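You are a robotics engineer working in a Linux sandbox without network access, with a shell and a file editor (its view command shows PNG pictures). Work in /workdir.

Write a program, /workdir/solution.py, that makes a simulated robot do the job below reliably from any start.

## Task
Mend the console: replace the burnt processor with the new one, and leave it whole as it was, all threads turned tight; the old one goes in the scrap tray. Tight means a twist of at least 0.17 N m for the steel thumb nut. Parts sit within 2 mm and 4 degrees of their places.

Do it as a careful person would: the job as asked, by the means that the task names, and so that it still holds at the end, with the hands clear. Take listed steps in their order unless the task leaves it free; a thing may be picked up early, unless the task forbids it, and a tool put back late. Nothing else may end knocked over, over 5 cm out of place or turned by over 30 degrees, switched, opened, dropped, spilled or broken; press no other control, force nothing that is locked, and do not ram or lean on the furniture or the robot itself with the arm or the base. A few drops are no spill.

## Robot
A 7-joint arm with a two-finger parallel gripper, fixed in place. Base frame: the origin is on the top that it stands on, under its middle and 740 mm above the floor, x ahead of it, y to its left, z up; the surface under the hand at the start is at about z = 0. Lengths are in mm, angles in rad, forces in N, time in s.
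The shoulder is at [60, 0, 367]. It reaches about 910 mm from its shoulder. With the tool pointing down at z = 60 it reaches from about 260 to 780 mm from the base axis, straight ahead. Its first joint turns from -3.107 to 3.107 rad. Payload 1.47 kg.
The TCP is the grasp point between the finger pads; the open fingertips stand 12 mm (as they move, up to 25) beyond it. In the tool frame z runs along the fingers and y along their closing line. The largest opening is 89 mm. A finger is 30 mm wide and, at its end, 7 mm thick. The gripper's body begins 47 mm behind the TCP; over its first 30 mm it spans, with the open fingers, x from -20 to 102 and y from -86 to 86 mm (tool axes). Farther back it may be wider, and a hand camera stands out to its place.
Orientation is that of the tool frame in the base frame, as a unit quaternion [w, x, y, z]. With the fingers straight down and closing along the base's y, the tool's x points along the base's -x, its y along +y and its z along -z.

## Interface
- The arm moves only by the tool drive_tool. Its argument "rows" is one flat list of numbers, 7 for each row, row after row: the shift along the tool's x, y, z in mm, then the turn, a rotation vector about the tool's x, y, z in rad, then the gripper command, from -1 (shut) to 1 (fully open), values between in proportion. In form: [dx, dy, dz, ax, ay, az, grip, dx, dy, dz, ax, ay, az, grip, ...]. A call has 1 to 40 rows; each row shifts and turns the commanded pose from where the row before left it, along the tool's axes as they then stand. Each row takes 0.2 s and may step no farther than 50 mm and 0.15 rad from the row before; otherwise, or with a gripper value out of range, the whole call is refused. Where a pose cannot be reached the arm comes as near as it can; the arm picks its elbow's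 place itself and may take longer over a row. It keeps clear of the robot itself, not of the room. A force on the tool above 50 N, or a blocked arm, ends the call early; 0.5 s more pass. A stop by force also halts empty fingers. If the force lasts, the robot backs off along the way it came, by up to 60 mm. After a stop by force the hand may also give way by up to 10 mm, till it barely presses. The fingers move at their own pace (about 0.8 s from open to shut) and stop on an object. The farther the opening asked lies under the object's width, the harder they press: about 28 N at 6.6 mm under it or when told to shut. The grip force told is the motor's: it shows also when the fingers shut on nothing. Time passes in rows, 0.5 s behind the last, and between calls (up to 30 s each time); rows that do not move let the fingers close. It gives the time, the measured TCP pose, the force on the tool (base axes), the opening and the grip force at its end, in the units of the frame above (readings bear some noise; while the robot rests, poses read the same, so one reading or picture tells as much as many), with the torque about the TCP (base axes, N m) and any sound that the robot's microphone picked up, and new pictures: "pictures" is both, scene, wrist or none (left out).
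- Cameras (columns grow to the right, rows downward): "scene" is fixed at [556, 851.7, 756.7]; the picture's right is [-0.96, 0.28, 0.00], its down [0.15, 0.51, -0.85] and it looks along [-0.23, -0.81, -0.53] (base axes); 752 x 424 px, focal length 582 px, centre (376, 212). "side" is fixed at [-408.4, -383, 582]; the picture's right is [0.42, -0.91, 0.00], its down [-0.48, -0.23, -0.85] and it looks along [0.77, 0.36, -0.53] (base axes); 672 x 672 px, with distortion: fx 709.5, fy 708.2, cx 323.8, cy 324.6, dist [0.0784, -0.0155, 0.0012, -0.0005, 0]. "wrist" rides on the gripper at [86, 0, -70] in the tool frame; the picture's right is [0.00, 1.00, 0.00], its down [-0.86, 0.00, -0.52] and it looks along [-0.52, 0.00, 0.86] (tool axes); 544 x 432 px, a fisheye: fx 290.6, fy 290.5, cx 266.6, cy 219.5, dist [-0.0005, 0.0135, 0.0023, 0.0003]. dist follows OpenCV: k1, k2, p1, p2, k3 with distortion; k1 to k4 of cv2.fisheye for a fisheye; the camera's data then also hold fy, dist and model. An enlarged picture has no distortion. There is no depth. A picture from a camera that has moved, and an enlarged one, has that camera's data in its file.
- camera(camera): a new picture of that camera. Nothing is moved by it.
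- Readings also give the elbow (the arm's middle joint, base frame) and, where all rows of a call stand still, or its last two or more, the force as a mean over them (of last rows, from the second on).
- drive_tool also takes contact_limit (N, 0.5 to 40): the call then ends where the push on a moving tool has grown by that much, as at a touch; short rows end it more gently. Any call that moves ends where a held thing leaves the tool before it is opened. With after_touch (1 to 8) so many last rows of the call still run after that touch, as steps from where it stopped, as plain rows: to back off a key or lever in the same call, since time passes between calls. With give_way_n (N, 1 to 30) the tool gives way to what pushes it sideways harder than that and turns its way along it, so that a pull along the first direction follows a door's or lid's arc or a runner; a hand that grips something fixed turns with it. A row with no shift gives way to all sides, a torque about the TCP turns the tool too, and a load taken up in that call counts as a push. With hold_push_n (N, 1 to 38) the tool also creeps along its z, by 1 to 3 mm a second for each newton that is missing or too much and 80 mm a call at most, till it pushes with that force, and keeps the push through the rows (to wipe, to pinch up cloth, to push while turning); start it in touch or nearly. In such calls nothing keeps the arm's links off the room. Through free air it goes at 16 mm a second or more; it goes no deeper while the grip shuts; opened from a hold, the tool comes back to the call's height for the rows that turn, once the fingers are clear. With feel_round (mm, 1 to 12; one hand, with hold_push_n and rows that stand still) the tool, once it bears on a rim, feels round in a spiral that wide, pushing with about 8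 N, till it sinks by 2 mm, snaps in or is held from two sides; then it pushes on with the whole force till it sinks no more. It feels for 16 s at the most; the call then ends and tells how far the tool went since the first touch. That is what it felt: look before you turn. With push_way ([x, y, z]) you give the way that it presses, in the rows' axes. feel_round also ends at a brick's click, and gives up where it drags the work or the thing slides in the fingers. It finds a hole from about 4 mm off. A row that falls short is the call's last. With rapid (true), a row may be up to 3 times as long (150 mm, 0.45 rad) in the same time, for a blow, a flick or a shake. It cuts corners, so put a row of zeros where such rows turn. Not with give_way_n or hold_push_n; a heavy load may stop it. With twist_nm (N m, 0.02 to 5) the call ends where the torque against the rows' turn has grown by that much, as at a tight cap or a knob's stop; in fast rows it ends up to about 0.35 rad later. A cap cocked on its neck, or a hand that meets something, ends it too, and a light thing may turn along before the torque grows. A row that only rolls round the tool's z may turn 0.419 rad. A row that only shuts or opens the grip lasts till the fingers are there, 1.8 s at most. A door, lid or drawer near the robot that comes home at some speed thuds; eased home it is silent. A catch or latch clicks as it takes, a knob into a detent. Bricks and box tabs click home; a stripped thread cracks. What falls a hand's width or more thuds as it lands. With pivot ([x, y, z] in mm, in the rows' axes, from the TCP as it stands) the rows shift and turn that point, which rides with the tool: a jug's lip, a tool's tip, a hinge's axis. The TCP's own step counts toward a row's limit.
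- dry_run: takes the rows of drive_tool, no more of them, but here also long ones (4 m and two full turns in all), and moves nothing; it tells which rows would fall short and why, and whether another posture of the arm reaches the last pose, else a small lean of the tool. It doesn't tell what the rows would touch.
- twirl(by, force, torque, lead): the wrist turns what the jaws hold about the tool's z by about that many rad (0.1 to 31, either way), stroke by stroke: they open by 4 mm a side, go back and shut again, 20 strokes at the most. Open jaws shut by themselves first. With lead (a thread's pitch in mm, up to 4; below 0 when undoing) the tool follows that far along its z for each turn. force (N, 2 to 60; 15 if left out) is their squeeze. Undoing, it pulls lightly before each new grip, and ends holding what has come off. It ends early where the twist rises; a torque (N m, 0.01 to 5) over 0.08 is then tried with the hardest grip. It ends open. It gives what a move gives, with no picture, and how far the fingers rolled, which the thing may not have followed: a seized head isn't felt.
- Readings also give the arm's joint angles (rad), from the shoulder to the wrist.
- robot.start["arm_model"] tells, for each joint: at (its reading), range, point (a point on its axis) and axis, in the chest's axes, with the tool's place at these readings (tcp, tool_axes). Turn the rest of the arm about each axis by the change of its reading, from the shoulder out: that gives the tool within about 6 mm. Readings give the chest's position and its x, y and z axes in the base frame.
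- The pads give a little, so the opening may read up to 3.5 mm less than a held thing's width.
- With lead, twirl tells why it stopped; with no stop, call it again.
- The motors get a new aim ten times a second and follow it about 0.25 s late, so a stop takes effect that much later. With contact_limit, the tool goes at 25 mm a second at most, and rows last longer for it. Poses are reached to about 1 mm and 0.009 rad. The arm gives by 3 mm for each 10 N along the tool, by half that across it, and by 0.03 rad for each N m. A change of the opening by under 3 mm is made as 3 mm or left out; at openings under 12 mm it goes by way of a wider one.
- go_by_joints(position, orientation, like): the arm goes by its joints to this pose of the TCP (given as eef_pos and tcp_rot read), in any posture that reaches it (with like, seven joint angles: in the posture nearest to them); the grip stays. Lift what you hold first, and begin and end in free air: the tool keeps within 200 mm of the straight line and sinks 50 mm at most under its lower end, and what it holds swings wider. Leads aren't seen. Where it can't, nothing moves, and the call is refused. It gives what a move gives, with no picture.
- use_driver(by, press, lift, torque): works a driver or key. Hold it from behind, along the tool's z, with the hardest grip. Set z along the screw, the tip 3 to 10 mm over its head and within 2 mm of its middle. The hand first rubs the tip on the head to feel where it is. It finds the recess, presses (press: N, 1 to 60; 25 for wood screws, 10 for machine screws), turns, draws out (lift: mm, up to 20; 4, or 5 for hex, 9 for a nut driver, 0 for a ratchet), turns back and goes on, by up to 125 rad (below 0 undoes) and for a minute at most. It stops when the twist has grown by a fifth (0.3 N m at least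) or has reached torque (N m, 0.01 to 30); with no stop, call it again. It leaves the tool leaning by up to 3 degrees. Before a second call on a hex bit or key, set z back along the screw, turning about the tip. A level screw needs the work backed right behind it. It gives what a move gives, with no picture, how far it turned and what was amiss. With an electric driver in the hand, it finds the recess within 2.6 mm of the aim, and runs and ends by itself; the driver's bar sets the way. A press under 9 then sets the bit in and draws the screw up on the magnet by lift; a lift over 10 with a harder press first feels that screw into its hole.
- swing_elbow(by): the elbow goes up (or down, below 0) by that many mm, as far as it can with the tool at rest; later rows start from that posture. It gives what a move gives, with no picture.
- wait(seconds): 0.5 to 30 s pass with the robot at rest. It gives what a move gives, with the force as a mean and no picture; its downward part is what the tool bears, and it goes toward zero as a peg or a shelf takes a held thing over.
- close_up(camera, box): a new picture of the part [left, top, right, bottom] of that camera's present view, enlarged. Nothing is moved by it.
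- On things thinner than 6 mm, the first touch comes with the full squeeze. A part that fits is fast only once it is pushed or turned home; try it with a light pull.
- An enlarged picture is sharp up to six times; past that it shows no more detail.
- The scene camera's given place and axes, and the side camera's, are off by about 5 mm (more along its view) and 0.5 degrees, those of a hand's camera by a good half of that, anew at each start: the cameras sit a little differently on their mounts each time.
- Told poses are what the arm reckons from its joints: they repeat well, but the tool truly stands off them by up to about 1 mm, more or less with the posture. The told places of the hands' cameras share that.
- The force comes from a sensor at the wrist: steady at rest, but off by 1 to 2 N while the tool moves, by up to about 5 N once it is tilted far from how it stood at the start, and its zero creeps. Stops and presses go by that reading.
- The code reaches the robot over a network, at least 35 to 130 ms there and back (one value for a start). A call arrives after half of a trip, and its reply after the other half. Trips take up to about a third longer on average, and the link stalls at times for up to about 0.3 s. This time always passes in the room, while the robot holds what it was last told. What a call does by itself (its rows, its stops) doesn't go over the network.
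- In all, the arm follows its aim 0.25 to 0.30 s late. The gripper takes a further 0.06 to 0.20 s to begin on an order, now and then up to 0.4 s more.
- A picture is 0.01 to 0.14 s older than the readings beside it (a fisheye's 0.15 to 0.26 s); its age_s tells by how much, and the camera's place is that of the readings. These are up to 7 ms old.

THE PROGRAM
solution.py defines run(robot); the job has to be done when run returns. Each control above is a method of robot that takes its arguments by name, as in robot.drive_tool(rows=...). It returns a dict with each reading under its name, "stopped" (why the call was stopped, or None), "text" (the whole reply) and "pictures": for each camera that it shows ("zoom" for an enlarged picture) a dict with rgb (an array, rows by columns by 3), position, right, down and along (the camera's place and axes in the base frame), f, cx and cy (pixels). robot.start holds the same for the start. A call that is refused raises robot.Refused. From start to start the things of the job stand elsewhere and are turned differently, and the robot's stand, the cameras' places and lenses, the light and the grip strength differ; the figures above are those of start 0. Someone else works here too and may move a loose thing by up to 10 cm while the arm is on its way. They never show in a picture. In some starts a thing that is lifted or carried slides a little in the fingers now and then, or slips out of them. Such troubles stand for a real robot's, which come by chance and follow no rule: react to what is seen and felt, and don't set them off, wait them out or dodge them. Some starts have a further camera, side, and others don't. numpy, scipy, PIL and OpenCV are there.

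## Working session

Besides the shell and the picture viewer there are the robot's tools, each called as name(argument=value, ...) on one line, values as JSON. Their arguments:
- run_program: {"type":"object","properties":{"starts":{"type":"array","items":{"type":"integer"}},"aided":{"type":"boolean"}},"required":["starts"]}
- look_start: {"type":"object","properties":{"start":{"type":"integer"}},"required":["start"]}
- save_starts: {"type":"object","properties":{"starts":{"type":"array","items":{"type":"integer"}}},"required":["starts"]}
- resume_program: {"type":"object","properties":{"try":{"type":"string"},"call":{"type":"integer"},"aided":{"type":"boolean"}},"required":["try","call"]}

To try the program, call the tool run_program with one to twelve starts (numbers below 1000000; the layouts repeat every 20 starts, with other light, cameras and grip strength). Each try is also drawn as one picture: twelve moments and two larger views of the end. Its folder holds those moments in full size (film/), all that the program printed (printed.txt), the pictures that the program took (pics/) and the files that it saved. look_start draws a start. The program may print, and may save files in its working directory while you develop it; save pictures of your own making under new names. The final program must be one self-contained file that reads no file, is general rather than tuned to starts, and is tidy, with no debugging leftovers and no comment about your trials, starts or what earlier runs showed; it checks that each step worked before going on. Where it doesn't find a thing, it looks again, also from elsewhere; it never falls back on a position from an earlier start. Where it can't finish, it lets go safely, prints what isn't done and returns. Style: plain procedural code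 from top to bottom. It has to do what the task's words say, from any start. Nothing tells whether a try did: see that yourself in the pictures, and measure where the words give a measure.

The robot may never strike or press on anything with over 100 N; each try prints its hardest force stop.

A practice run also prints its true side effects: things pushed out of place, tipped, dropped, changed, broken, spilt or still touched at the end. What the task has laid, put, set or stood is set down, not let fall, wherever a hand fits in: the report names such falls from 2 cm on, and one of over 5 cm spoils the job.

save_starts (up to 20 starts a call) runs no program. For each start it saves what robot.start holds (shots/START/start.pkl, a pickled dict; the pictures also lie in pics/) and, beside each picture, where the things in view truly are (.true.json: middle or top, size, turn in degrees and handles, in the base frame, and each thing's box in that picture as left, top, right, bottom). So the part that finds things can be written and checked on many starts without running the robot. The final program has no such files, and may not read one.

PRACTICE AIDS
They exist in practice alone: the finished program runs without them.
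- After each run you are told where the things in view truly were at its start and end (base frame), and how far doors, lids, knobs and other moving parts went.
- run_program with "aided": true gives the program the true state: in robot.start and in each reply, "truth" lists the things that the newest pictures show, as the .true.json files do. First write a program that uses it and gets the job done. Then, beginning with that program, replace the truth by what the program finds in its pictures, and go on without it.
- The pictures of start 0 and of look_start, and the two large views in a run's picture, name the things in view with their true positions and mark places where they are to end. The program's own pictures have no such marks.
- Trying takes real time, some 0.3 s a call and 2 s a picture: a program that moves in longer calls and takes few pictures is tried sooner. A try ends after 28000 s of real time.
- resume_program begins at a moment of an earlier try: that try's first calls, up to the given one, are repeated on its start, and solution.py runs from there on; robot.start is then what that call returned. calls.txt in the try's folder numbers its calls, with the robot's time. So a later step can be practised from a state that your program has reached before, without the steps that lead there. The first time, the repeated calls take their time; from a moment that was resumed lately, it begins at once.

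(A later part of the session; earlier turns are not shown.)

```bash
cd /workdir && ls && wc -l src/*.py && cat src/a_head.py src/d_shapes.py
```

```text
ba.py
build.py
cal.pkl
dbg.py
dev.py
dims.json
dims.py
e1.py
e2.py
e3.py
e4.py
e5.py
ed.py
lib0.py
mont.py
moves.py
old_board.py
pics
plan_test.py
runs
shots
slides.py
solution.py
src
src_v1
src_v2
src_v3
src_v4
src_v5
start0
t1.py
t121.py
t1b.py
t2.py
t28.py
t28b.py
t3.py
tab.py
tcal.py
tfix.py
v1.py
v2.py
vis0.py
x_break.py
x_drop.py
x_ik.py
x_m.py
x_short.py
x_slip.py
x_st.py
x_t.py
   33 src/a_head.py
  129 src/b_camera.py
  185 src/c_edges.py
  128 src/d_shapes.py
  135 src/e_arm.py
  283 src/f_look.py
  348 src/g_handle.py
  190 src/h_job.py
 1431 total
"""Replaces the console's burnt processor.

Things are found by fitting their edges to the hand camera's pictures. Each is looked at again right before it is
taken, and measured in the fingers before it is set down. Lengths are in mm, angles in rad, poses 4 x 4 matrices.
"""
from itertools import permutations, product

import cv2
import numpy as np
from scipy.spatial.transform import Rotation

SHOULDER = np.array([60.0, 0.0, 367.0])
FULL_OPENING = 88.7
STUD_X, STUD_TOP, NUT_WIDTH = 56.0, 83.0, 24.5
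PITCH, THREAD, STROKE = 0.8, 5.3, 2.8
BEARING_TORQUE, LEAST_TORQUE, TIGHTENING_TORQUE, UNDOING_TORQUE = 0.1, 0.2, 0.28, 0.6
LOW_CARRY, TRAVEL_HEIGHT, OVERVIEW_HEIGHT = 48.0, 140.0, 310.0
GAP = 14.0
WEAKEST_EDGE = 2.5
LYING, TILTED = (5, 5, 8, 0.01, 0.01, 0.05), (5, 5, 10, 0.15, 0.15, 0.1)
MAP_HALF, MAP_STEP = 360.0, 3.0

# hue and its range in degrees, least and most saturation
COLOURS = {"blue": (217, 18, 0.3, 1), "green": (145, 30, 0.2, 1), "red": (3, 14, 0.45, 1),
           "purple": (295, 35, 0.1, 0.6), "brown": (22, 28, 0.18, 0.8),
           "grey": (0, 180, 0, 0.25)}

STATE = {}


class Stuck(Exception):
    """The job cannot go on."""

# ---------------------------------------------------------------- the shapes of things
# A shape's origin is under its middle. Its boxes (x, y and z ranges) tell what it hides, its bulk where it is in the way.

def tip_length(opening):
    """How far the fingertips stand beyond the TCP; they swing on links of 55 mm."""
    return np.sqrt(55 ** 2 - (opening / 2 - 8.9) ** 2) - 30.0


def hand_boxes(opening):
    """Boxes round the fingers and the gripper's body, in the tool frame."""
    y, z = opening / 2, tip_length(opening)
    right = np.array([[-16, 16, y - 0.5, y + 9, z - 7, z], [-16, 16, y - 0.5, y + 13, z - 40, z - 7],
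                      [-17, 17, y - 0.5, y + 24, z - 60, z - 38], [-18, 18, y - 3, 90, -60, z - 54]])
    left = right[:, [0, 1, 3, 2, 4, 5]] * [1, 1, -1, -1, 1, 1]
    return np.vstack([right, left, [[-40, 36, -70, 70, -120, -56]]])


def make_shape(edges, boxes, colours, period, keyed=False):
    """colours are pairs of a colour and spots that have it; period is the least turn that leaves its outline alike."""
    edges = np.vstack(edges)
    return dict(edges=edges, bulk=edges[:, :3], boxes=np.array(boxes, float), period=period, keyed=keyed, levels=(0,),
                radius=np.hypot(edges[:, 0], edges[:, 1]).max(),
                colours=[(colour, np.array(spots, float)) for colour, spots in colours])


def console_shape():
    """The origin is midway between the studs, x runs along them, and the socket's key is at +x, +y."""
    edges = [outline(rectangle(0, -14, 111.8, 74.85), 24.3, -1, gap=6),
             outline(rectangle(0, -14, 109.9, 72.95), 16.4, 1, gap=6),
             outline(rectangle(54.9, -67.25, 44.8, 14.85), 29, 1, gap=3),
             outline(rectangle(-55, -73.9, 36, 1.1), 28.3, 1, gap=5),
             outline([(31.05, 31.05), (14.9, 31.05), (31.05, 14.9)], 16.4, 1, gap=1.5)]
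    boxes = [[-115, 115, 61, 64, 0, 24], [-115, 115, -92, -89, 0, 24], [112, 115, -92, 64, 0, 24],
             [-115, -112, -92, 64, 0, 24], [10, 100, -82, -52, 16, 29], [-96, -14, -79, -69, 16, 28]]
    for side in (1, -1):
        edges += [silhouette(rectangle(side * 87.9, y, 10.35, 3), 16.4, 18.9, -1) for y in range(-20, 37, 14)]
        edges += [ring(side * 102.9, y, 2.45, 17.35, 1, -1, 10) for y in (52, -79.9)]
        edges += [outline(ring(side * STUD_X, 0, 6, 0, count=12, first=0)[::2, :2], 28.6, 1, gap=1.5),
                  ring(side * STUD_X, 0, 1.3, STUD_TOP, count=8)]
        boxes.append([side * STUD_X - 2.6, side * STUD_X + 2.6, -2.6, 2.6, 16, STUD_TOP - 1])
    board = [(x, y, 16.4) for x in (-95, -70, -45, 45, 70, 95) for y in (-44, -28, 48)]
    bulk = np.vstack([*edges, outline(rectangle(0, -14, 115, 78), 24, gap=5)])[:, :3]
    return dict(make_shape(edges, boxes, [("green", board)], 2 * np.pi), bulk=bulk)


def fan_shape():
    half = [(40, -9), (66, -9), (66, 9), (40, 9), (25, 25), (-25, 25)]
    corners = half + [(-x, -y) for x, y in half]
    edges = [outline(corners, 15, wall=-1, gap=2), ring(0, 0, 22.75, 15, -1, count=32)]
    edges += [line(corners[i], corners[i + 1], 11.9, wall=1, gap=2) for i in (0, 1, 2, 6, 7, 8)]
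    edges += [ring(x, 0, 3, 15, count=12) for x in (STUD_X, -STUD_X)]
    edges += [ring(0, 0, r + 0.8 * side, 14.9, side, count=12) for r in (6.95, 12.45, 17.9) for side in (1, -1)]
    boxes = [[-66, 66, -9, 9, 12, 14.5], [-25, 25, -25, 25, 0, 14.5], [-33, 33, -17, 17, 12, 14.5]]
    quarter = ((30, 5), (28, 13), (21, 20), (38, 4), (46, 4))
    blue = [(i * x, k * y, 15) for x, y in quarter for i in (1, -1) for k in (1, -1)]
    return make_shape(edges, boxes, [("blue", blue)], np.pi)


def sink_shape():
    edges, boxes = [], [[-26, 26, -26, 26, 0, 25.2]]
    for side in (1, -1):
        ear = side * np.array([(26, -8), (64, -8), (64, 8), (26, 8)])
        edges += [ring(side * STUD_X, 0, 6.45, 37, count=24), ring(side * STUD_X, 0, 3.45, 37, -1)]
        edges += [line(ear[i], ear[i + 1], 3.6) for i in range(3)]
        edges += [line((x + 0.7 * side, -26 * side), (x + 0.7 * side, 26 * side), 25.55, 1, gap=10)
                  for x in np.linspace(-25.5, 25.5, 13)]
        boxes += [[side * STUD_X - 6, side * STUD_X + 6, -6, 6, 0, 36.5], [*sorted(ear[:2, 0]), -7.5, 7.5, 0, 3]]
    return make_shape(edges, boxes, [], np.pi)


def nut_shape():
    edges = [ring(0, 0, 12.17, 13, count=48), ring(0, 0, 12.17, 4.25, wall=1, count=48),
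             ring(0, 0, 2.72, 13, -1, count=20)]
    boxes = [[-8.5, 8.5, -8.5, 8.5, 0, 13], [-11.5, 11.5, -3.5, 3.5, 4, 13], [-3.5, 3.5, -11.5, 11.5, 4, 13]]
    return make_shape(edges, boxes, [("grey", ring(0, 0, 7.5, 13)[:, :3])], 0)


def processor_shape(body_colour):
    """The cut corner with its gold mark is at +x, +y."""
    corners = [(21.95, -21.95), (21.95, 16), (16, 21.95), (-21.95, 21.95), (-21.95, -21.95)]
    edges = [silhouette(corners, 3.9, 7.8, gap=2),
             outline(rectangle(0, 0, 12.8, 12.8), 9, gap=2),
             outline([(20.5, 8.9), (20.5, 17.3), (17.3, 20.5), (8.9, 20.5)], 8.1, gap=1.2)]
    body = ring(0, 0, 18.5, 8, count=4, first=0)[:, :3]
    return make_shape(edges, [[-21, 21, -21, 21, 4, 7.5]], [(body_colour, body)], np.pi / 2, keyed=True)


def tray_shape():
    edges = [silhouette(rectangle(0, 0, 45.2, 45.2), 0, 21.5, gap=4),
             outline(rectangle(0, 0, 42.2, 42.2), 21.5, -1, gap=4)]
    red = outline(rectangle(0, 0, 36, 36), 15, gap=15)[:, :3]
    return make_shape(edges, [[-45, 45, -45, 45, 0, 3]], [("red", red)], np.pi / 2)


def stand_shape():
    """The raised plate that the arm stands on, in the base frame."""
    return make_shape([outline(rectangle(6, 47, 142, 175), 100, gap=8)], [[-136, 148, -128, 222, 70, 100]], [], 0)


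def whole_shape(console, fan):
    """The console with the fan on it, as it shows from afar."""
    lift = np.array([0, 0, 55, 0, 0, 0, 0])
    edges = [console["edges"][np.abs(console["edges"][:, :2]).max(1) > 60], fan["edges"][:150] + lift]
    colours = console["colours"] + [(colour, spots + lift[:3]) for colour, spots in fan["colours"]]
    covers = [[-26, 26, -26, 26, 16, 69], *[[x - 10, x + 10, -10, 10, 74, STUD_TOP] for x in (STUD_X, -STUD_X)]]
    return make_shape(edges, [*console["boxes"], *covers], colours, 2 * np.pi)


# seat: the place in the console
# grips: the TCP's x and height in a grasp, and the width there, the usual one first; slack: how much higher one holds
# entry: how far over the seat the part first meets its studs or socket; half: the room that it needs on the bench
# levels: the heights at which it may rest (bench, tray floor, foam pad)
NUT = dict(nut_shape(), grips=[(0, 26.2, NUT_WIDTH)], slack=5.5, entry=13.0, half=(22, 32))
PROCESSOR = dict(seat=pose([0, 0, 20]), grips=[(0, 24.2, 44)], slack=4.5, entry=4.0, half=(36, 42))
THINGS = {"console": console_shape(),
          "tray": tray_shape(),
          "stand": stand_shape(),
          "first nut": dict(NUT, seat=pose([STUD_X, 0, 70])),
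          "second nut": dict(NUT, seat=pose([-STUD_X, 0, 70])),
          "fan": dict(fan_shape(), seat=pose([0, 0, 55]), grips=[(0, 24.8, 50), (57, 27.5, 18), (-57, 27.5, 18)],
                      slack=7.0, entry=16.0, half=(70, 46)),
          "heat sink": dict(sink_shape(), seat=pose([0, 0, 29]), grips=[(0, 24, 52), (56, 31, 13), (-56, 31, 13)],
                            slack=12.0, entry=54.0, half=(70, 46)),
          "burnt processor": dict(processor_shape("brown"), levels=(0, 4), **PROCESSOR),
          "new processor": dict(processor_shape("purple"), levels=(0, 10), **PROCESSOR)}
NUTS = ("first nut", "second nut")
WHOLE_CONSOLE = whole_shape(THINGS["console"], THINGS["fan"])
```

```bash
cd /workdir && cat src/e_arm.py src/f_look.py
```

```text
# ---------------------------------------------------------------- moving the arm

def hand_pose(xyz, heading, lean=0.0):
    """The fingers down, the camera's side toward the heading; lean swings the fingertips that way."""
    return pose(xyz, heading) @ motion(turn=[np.pi, 0, 0]) @ motion(turn=[0, lean, 0])


def heading_of(tool):
    return np.arctan2(tool[0, 1], -tool[1, 1])


def lean_of(tool):
    return np.arctan2(tool[2, 0], -tool[2, 2])


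def polar(point):
    """Radius and bearing about the arm's first joint."""
    x, y = point[0] - SHOULDER[0], point[1] - SHOULDER[1]
    return np.hypot(x, y), np.arctan2(y, x)


def from_polar(radius, bearing, z):
    return np.array([SHOULDER[0] + radius * np.cos(bearing), SHOULDER[1] + radius * np.sin(bearing), z])


def roll_of(tool):
    """The last joint's angle at this pose, with the elbow up."""
    return wrap(polar(tool[:3, 3])[1] - heading_of(tool))


def in_reach(tool):
    """Whether the wrist joint, which is 247 mm behind the TCP and 76 mm off the tool's axis, is in the arm's span."""
    way, along = apply(tool, [0, 0, -247]) - SHOULDER, tool[:3, 2]
    return np.hypot(way @ along, np.linalg.norm(np.cross(way, along)) - 76) < 644


def note(reply):
    w, x, y, z = reply["tcp_rot"]
    STATE["tool"] = motion(reply["eef_pos"] + STATE["bias"], Rotation.from_quat([x, y, z, w]).as_rotvec())
    STATE["width"], STATE["joints"], STATE["load"] = reply["grip_width"], reply["joint angles"], -reply["ft_force"][2]
    return reply


def grip_command():
    return float(np.clip(2 * STATE["opening"] / FULL_OPENING - 1, -1, 1))


def drive(robot, targets, step=45.0, **options):
    """Moves the tool in straight lines through the poses; tells whether it got there."""
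    rows, passed = [], [STATE["aim"]]
    for target in targets:
        shift = target[:3, 3] - passed[-1][:3, 3]
        turn = Rotation.from_matrix(passed[-1][:3, :3].T @ target[:3, :3]).as_rotvec()
        count = int(max(np.linalg.norm(shift) / step, np.linalg.norm(turn) / 0.14)) + 1
        for _ in range(count):
            row = np.r_[passed[-1][:3, :3].T @ shift, turn] / count
            rows.append([*map(float, row), grip_command()])
            passed.append(passed[-1] @ motion(row[:3], row[3:]))
    for first in range(0, len(rows), 40):
        reply = note(robot.drive_tool(rows=sum(rows[first:first + 40], []), **options))
        if reply["stopped"] or any(key.startswith("out of reach") for key in reply):
            STATE["aim"] = STATE["tool"]
            return False
    in_step = np.linalg.norm(passed[-1][:3, 3] - STATE["tool"][:3, 3]) < 3.5
    STATE["aim"] = passed[-1] if in_step else STATE["tool"]
    return True


def set_fingers(robot, opening):
    STATE["opening"] = opening
    if note(robot.drive_tool(rows=[0, 0, 0, 0, 0, 0, grip_command()]))["stopped"]:
        STATE["aim"] = STATE["tool"]


def roll(robot, by, step=0.41, **options):
    """Turns the hand about its own axis; gives the reason why it stopped short, if it did."""
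    count = int(abs(by) / step) + 1
    rows = [0, 0, 0, 0, 0, float(by) / count, grip_command()] * count
    stopped = note(robot.drive_tool(rows=rows, **options))["stopped"] or ""
    STATE["aim"] = STATE["tool"] if stopped else STATE["aim"] @ motion(turn=[0, 0, by])
    return stopped


def rise(robot, height):
    if STATE["aim"][2, 3] < height - 1:
        drive(robot, [raised(STATE["aim"], height - STATE["aim"][2, 3])], 30)


def poses_along(points, target, height):
    """Poses at the height over the points, on which the hand rolls and leans evenly from its pose to the target's."""
    start = STATE["aim"]
    wrist = STATE["joints"][6] + wrap(roll_of(start) - STATE["joints"][6])
    turns = np.linspace([wrist, lean_of(start)], [roll_of(target), lean_of(target)], len(points))
    return [hand_pose([*point[:2], height], polar(point)[1] - turn, lean) for point, (turn, lean) in zip(points, turns)]


def travel(robot, target, height):
    """Goes up to the height, round the base to above the target, and down to it; tells whether it got there."""
    a, b = polar(STATE["aim"][:3, 3]), polar(target[:3, 3])
    length = np.hypot(b[0] - a[0], max(a[0], b[0]) * (b[1] - a[1]))
    turn = abs(b[1] - a[1]) + abs(roll_of(target) - STATE["joints"][6])
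    points = [from_polar(*place, 0) for place in np.linspace(a, b, int(max(length / 43, turn / 0.135)) + 2)]
    return drive(robot, [*poses_along(points, target, max(height, target[2, 3], STATE["aim"][2, 3])), target])


def line_up(robot, target):
    """Brings the measured pose onto a target close by; the arm heeds small corrections only as part of a move."""
    drive(robot, [target], 15)
    for _ in range(4):
        note(robot.wait(seconds=0.5))
        turn = Rotation.from_matrix(target[:3, :3] @ STATE["tool"][:3, :3].T).as_rotvec()
        if distance(target, STATE["tool"]) < 0.35 and abs(turn[2]) < 0.005:
            break
        aim = motion(turn=0.8 * turn) @ STATE["aim"]
        aim[:3, 3] = STATE["aim"][:3, 3] + 0.8 * (target[:3, 3] - STATE["tool"][:3, 3])
        drive(robot, [raised(aim, 3), aim])


def lower(robot, by, limit, step=4.0):
    """Goes straight down, or up, till a touch; tells whether it went the whole way."""
    return drive(robot, [raised(STATE["aim"], -by)], step, contact_limit=limit)


def raise_elbow(robot):
    """Brings the arm into its plain posture, with the elbow up."""
    if abs(STATE["joints"][2]) < 0.3:
        return
    aim = STATE["aim"]
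    x, y, z, w = map(float, Rotation.from_matrix(aim[:3, :3]).as_quat())
    plain = [float(polar(aim[:3, 3])[1]), -0.2, 0.0, 2.1, 0.0, 1.1, float(roll_of(aim))]
    try:
        note(robot.go_by_joints(position=aim[:3, 3].tolist(), orientation=[w, x, y, z], like=plain))
    except robot.Refused:
        note(robot.swing_elbow(by=300))

# ---------------------------------------------------------------- finding things

def place_of(name):
    """Where a thing is thought to be: in the hand, on its seat or on its own."""
    if name == STATE["held"]:
        return STATE["tool"] @ STATE["in_hand"]
    if name in STATE["seated"]:
        return STATE["places"]["console"] @ THINGS[name]["seat"]
    return STATE["places"][name]


def others(name):
    """The known things but this one, as pairs of shape and pose."""
    return [(THINGS[other], place_of(other)) for other in STATE["places"] if other != name]


def covers_for(name):
    return [(shape["boxes"], T) for shape, T in others(name)]


def hand_view(picture):
    return dict(make_view(picture, True), tool=STATE["tool"], hand=[(hand_boxes(STATE["width"]), STATE["tool"])])


def look_wide(robot):
    note(robot.wait(seconds=0.5))
    return hand_view(robot.camera(camera="wrist")["pictures"]["wrist"])


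def look_at(robot, shape, T, margin=12.0):
    """An enlarged picture of the hand camera round the shape at T."""
    note(robot.wait(seconds=0.5))
    lens = dict(STATE["lens"], told=STATE["tool"] @ STATE["mount"])
    points = apply(T, shape["edges"][::3, :3])
    pixels = project(lens, np.vstack([points + margin * step for step in np.vstack([np.eye(3)[:2], -np.eye(3)[:2]])]))
    low, high = (np.clip(corner, (70, 8), (470, 408)) for corner in (pixels.min(0), pixels.max(0)))
    half = np.clip((high - low).max() / 2, 45, 175)
    middle = np.clip((low + high) / 2, half, np.array(lens["rgb"].shape[1::-1]) - half)
    box = [int(x) for x in (*(middle - half), *(middle + half))]
    return hand_view(robot.close_up(camera="wrist", box=box)["pictures"]["zoom"])


def coloured_right(view, shape, T):
    """Whether a round or square thing, whose edges alone could deceive, shows its colour at T."""
    if shape["period"] >= np.pi:
        return True
    colour, spots = shape["colours"][0]
    points = apply(T, spots)
    pixels = project(view, points)
    pixels = pixels[inside(view, pixels) & ~behind(view, points, view["hand"])].astype(int)
    return len(pixels) > 0 and has_colour(view["rgb"], colour)[pixels[:, 1], pixels[:, 0]].mean() > 0.3


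def turns_of(shape):
    """The yaws at which the shape is sought."""
    return np.arange(0, shape["period"], max(3.5 / shape["radius"], 0.05)) if shape["period"] else np.zeros(1)


def best_fit(view, shape, guesses, spread, covers, least=0.6):
    """The pose near one of the guesses that the picture confirms best, or None."""
    fits = [fit_pose(view, shape, T, spread, covers) for T in guesses]
    fits = [(T, share) for T, share in fits if share > least and coloured_right(view, shape, T)]
    return max(fits, key=lambda fit: fit[1])[0] if fits else None


def at_rest(view, shape, T, covers):
    """The pose made exact by the level that the thing lies on, where the picture bears that out."""
    ray = T[:3, 3] - camera_pose(view)[:3, 3]
    drop = min((level - T[2, 3] for level in shape["levels"]), key=abs)
    if abs(drop) > 0.03 * abs(ray[2]):
        return T
    guess = pose(T[:3, 3] + ray * drop / ray[2], yaw_of(T))
    flat, share = fit_pose(view, shape, guess, (2, 2, 0.05, 0.001, 0.001, 0.03), covers, (2, 1.5, 0.8))
    return flat if share > agreement(view, shape, T, covers) - 0.15 else T


def find_in(view, name, guess, reach, spread=LYING):
    """The pose of a thing that the picture shows within reach of the guess, or None."""
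    shape, covers = THINGS[name], covers_for(name)
    T = None if shape["keyed"] else best_fit(view, shape, [guess], spread, covers, 0.8)
    if T is None:
        yaws = np.linspace(-0.4, 0.4, 41) if name == "console" else wrap(turns_of(shape), shape["period"] or 1)
        guesses = [guess, *scan(view, shape, guess, reach, yaws, 3)]
        if shape["keyed"]:
            guesses = [T @ pose([0, 0, 0], k * np.pi / 2) for T in guesses for k in range(4)]
        else:
            guesses += [guess @ pose([x, y, 0]) for x, y in ring(0, 0, 6, 0, count=8)[:, :2]]
        T = best_fit(view, shape, guesses, spread, covers, 0.6 if name == "console" else 0.72)
    return T if T is None or name == "console" else at_rest(view, shape, T, covers)


def find_fallen(robot, name, point):
    """Looks near the point for a part that lies tilted or on top of something; gives its pose or None."""
    shape, covers = THINGS[name], covers_for(name)
    if "seat" not in shape:
        return None
    view = look_at(robot, shape, pose([*point[:2], 20]), 70)
    tilts = [(0, 0, 0), *ring(0, 0, 0.22, 0, count=6)[:, :3], *ring(0, 0, 0.48, 0, count=12)[:, :3]]
    guesses = [T for level in (10, 35, 60) for tilt in tilts
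               for T in scan(view, shape, motion([*point[:2], level], tilt), 90, turns_of(shape), 1)]
    fits = [fit_pose(view, shape, T, TILTED, covers, (6, 4, 2.5, 1.5)) for T in guesses]
    turns = np.arange(4) * np.pi / 2 if shape["keyed"] else [0]
    likeliest = [T @ pose([0, 0, 0], turn) for T, _ in sorted(fits, key=lambda fit: -fit[1])[:5] for turn in turns]
    return best_fit(view, shape, likeliest, TILTED, covers, 0.72)


def sight(robot, name, guess, reach, spread=LYING):
    """Looks from where the hand is for a thing within reach of the guess; gives its pose or None."""
    return find_in(look_at(robot, THINGS[name], guess, reach), name, guess, reach, spread)


def levelled(T):
    return pose(T[:3, 3], yaw_of(T))


def viewpoint(point, heading, height):
    """A pose in reach from which the hand camera sees the point."""
    radius, bearing = polar(point)
    lean = np.clip((radius - 680) / 250, 0, 0.7)
    if lean > 0 or abs(wrap(bearing - heading)) > 2.2:
        heading = bearing
    return hand_pose(from_polar(np.clip(radius, 200 if height < 200 else 280, 690), bearing, height), heading, lean)


def console_in(view, guess, reach, yaws):
    """The whole console's pose or None. Until the hand camera is calibrated, it may seem too near or too far."""
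    guesses = [T for up in range(-18, 19, 6) for T in scan(view, WHOLE_CONSOLE, raised(guess, up), reach, yaws, 3)]
    return best_fit(view, WHOLE_CONSOLE, guesses, (5, 5, 5, 0.015, 0.015, 0.05), ())


def find_console(robot):
    """Takes the fixed cameras' word for where the console is, and looks there from above."""
    views = [make_view(picture, camera == "wrist") for camera, picture in robot.start["pictures"].items()]
    for attempt in range(4):
        fits = [fit_pose(view, WHOLE_CONSOLE, T, (8, 8, 5, 0.01, 0.01, 0.08), reaches=(8, 5, 3, 2)) for view in views
                for T in scan(view, WHOLE_CONSOLE, pose([*SHOULDER[:2], 0]), 720, np.arange(0, 2 * np.pi, 0.1), 3)]
        for guess, _ in sorted(fits, key=lambda fit: -fit[1])[:2]:
            travel(robot, viewpoint(guess[:3, 3], yaw_of(guess), OVERVIEW_HEIGHT + 40), OVERVIEW_HEIGHT + 70)
            raise_elbow(robot)
            view = look_at(robot, WHOLE_CONSOLE, guess, 100)
            T = console_in(view, pose([*guess[:2, 3], 0]), 180, np.arange(0, 2 * np.pi, 0.05))
            if T is not None:
                return pose([*T[:2, 3], 0], yaw_of(T))
        bearing = polar(STATE["aim"][:3, 3])[1]
        travel(robot, viewpoint(from_polar(350, bearing + 0.5 * (-1) ** attempt, 0), bearing, 420), 420)
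        views = [look_wide(robot)] + [make_view(robot.camera(camera=camera)["pictures"][camera], False)
                                      for camera in robot.start["pictures"] if camera != "wrist"]
    raise Stuck("the console was not found")


def track_console(robot):
    """Measures the console anew from where the hand is; tells whether it is where it was thought to be."""
    before = STATE["places"]["console"]
    T = sight(robot, "console", before, 15, (3, 3, 0.5, 0.002, 0.002, 0.03))
    if T is None:
        T = sight(robot, "console", before, 120, (3, 3, 1, 0.003, 0.003, 0.05))
    if T is None:
        T = search(robot, "console")
    STATE["places"]["console"] = levelled(T)
    return distance(T, before) < 6 and abs(wrap(yaw_of(T) - yaw_of(before))) < 0.1


def fit_mount(views):
    """Fits the hand camera's error and the console's place to the views; tells whether they all agree."""
    console = place_of("console")
    seen = [console_in(view, console, 40, np.linspace(-0.1, 0.1, 11)) for view in views]
    if any(T is None for T in seen):
        return False
    parts = [(name, np.linalg.inv(console) @ place_of(name)) for name in ("console", "fan", *NUTS)]

    def placed(x):
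        STATE["mount_error"] = motion(x[:3], x[3:6])
        STATE["places"]["console"] = console @ pose([x[6], x[7], 0], x[8])
        return place_of("console")

    def gaps(x):
        return np.concatenate([edge_gaps(match, shape, placed(x) @ seat) for match, shape, seat in matches])

    x = np.zeros(9)
    for tolerance, reach in ((10, 1.5), (1, 1.5), (0.3, 1), (0.3, 0.8)):
        matches = [(match_edges(view, THINGS[name], T @ seat, reach, covers_for(name)), THINGS[name], seat)
                   for view, T in zip(views, seen) for name, seat in parts]
        x = robust_fit(gaps, x, (3, 3, 5, 0.008, 0.008, 0.008, 10, 10, 0.03), tolerance)
        seen = [placed(x)] * len(views)
    return all(agreement(view, THINGS["console"], placed(x), covers_for("console")) > 0.6 for view in views)


def fit_bias(views):
    """Fits by how much the told TCP stands sideways off the place that the camera's told poses give it."""
    slopes = np.vstack([np.hstack([view["tool"][:3, :3], np.eye(3)[:, :2]]) for view in views])
    gaps = np.concatenate([view["told"][:3, 3] - view["tool"][:3, 3] for view in views])
    STATE["bias"][:2] = np.linalg.lstsq(slopes, gaps, rcond=None)[0][3:]
    STATE["tool"], STATE["aim"] = (pose(STATE["bias"]) @ STATE[key] for key in ("tool", "aim"))


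def calibrate(robot):
    """Finds how the hand camera sits on its mount, from views of the console with the hand turned several ways."""
    for attempt in range(3):
        console, views = place_of("console"), []
        for height, turn in ((230, 0.0), (160, -2.0), (160, 0.9), (160, 0.0)):
            travel(robot, viewpoint(console[:3, 3], yaw_of(console) + turn + 0.2 * attempt, height), height)
            views.append(look_at(robot, THINGS["console"], console))
        if fit_mount(views):
            fit_bias(views)
            return
        STATE["mount_error"] = np.eye(4)
        STATE["places"]["console"] = find_console(robot)
    raise Stuck("the hand camera could not be calibrated")


def spot_in(robot, view, name, centre):
    """Seeks a thing in a wide picture and checks each likely place in an enlarged one; gives its pose or None."""
    shape = THINGS[name]
    twins = [place_of(other) for other in set(NUTS) - {name} - STATE["seated"] if name in NUTS]
    for level in (0,) if name in ("console", "tray") else (3, 18):
        for guess in scan(view, shape, pose([*centre[:2], level], yaw_of(place_of("console"))), 330, turns_of(shape)):
            if not coloured_right(view, shape, guess) or fit_pose(view, shape, guess, LYING)[1] < 0.35:
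                continue
            T = sight(robot, name, guess, 12)
            if T is not None and all(distance(T, twin) > 15 for twin in twins):
                return T
    return None


def lookouts():
    """Points round the console from above which the whole work place is seen."""
    offsets = [(190, 60, 0), (-120, 60, 0), (40, 190, 0), (-300, 20, 0), (230, -40, 0), (0, 0, 0)]
    return apply(place_of("console"), offsets)


def search(robot, name):
    """Looks for a thing from several places, first where it was last, and there also for one that has fallen."""
    last = [STATE["places"][name][:3, 3]] * 2 if name in STATE["places"] else []
    for k, point in enumerate([*last, *lookouts()]):
        travel(robot, viewpoint(point, yaw_of(place_of("console")) + 1.6 * (k == 1), 230), 230)
        T = spot_in(robot, look_wide(robot), name, point)
        if T is None and k < len(last):
            T = find_fallen(robot, name, point)
        if T is not None:
            return T
    raise Stuck(f"the {name} was not found")


def bench_in(view):
    """Which cells of the bench's map the picture shows bare."""
    half, frame = (MAP_HALF, MAP_HALF), STATE["map_frame"]
    rgb, seen = top_view(view, frame, half, MAP_STEP, 0)
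    gx, gy = gradients(np.log(rgb + 10), 0.8)
    smooth = np.hypot(gx, gy).max(2) < 0.03
    grey = (rgb.min(2) > 0.86 * rgb.max(2)) & (rgb.mean(2) > 70) & (rgb.mean(2) < 200)
    eye = camera_pose(view)[:3, 3]
    seen &= np.linalg.norm(grid_points(frame, half, MAP_STEP, 0) - eye, axis=2) < 2 * eye[2]
    return smooth & grey & (cv2.erode(seen.astype(np.uint8), np.ones((5, 5), np.uint8)) > 0)


def cells_near(points, radius):
    """The cells of the bench's map within the radius of the points' hull."""
    cells = np.round((apply(np.linalg.inv(STATE["map_frame"]), points)[:, :2] + MAP_HALF) / MAP_STEP).astype(np.int32)
    mask = cv2.fillConvexPoly(np.zeros(STATE["bench"].shape, np.uint8), cv2.convexHull(cells), 1)
    return cv2.distanceTransform(1 - mask, cv2.DIST_L2, 3) * MAP_STEP <= radius


def survey(robot):
    """Finds the tray and the new processor, and maps where the bench is bare and where nothing tall can stand."""
    STATE["map_frame"], bare = place_of("console"), False
    for point in lookouts()[:3]:
        travel(robot, viewpoint(point, yaw_of(place_of("console")), OVERVIEW_HEIGHT), OVERVIEW_HEIGHT)
        view = look_wide(robot)
        bare = bare | bench_in(view)
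        for name in ("new processor", "tray"):
            T = None if name in STATE["places"] else spot_in(robot, view, name, point)
            if T is not None:
                STATE["places"][name] = levelled(T)
    for name in ("new processor", "tray"):
        if name not in STATE["places"]:
            STATE["places"][name] = levelled(search(robot, name))
    wide = cv2.morphologyEx(bare.astype(np.uint8), cv2.MORPH_OPEN, np.ones((5, 5), np.uint8))
    _, patches = cv2.connectedComponents(wide)
    rim = np.round((outline(rectangle(0, -14, 135, 98), 0)[:, :2] + MAP_HALF) / MAP_STEP).astype(int)
    STATE["bench"] = np.isin(patches, patches[rim[:, 1], rim[:, 0]]) & (patches > 0)
    known = [cells_near(apply(T, shape["edges"][:, :3]), 45) for shape, T in others(None)]
    STATE["low"] = np.any([STATE["bench"], *known], 0)
```

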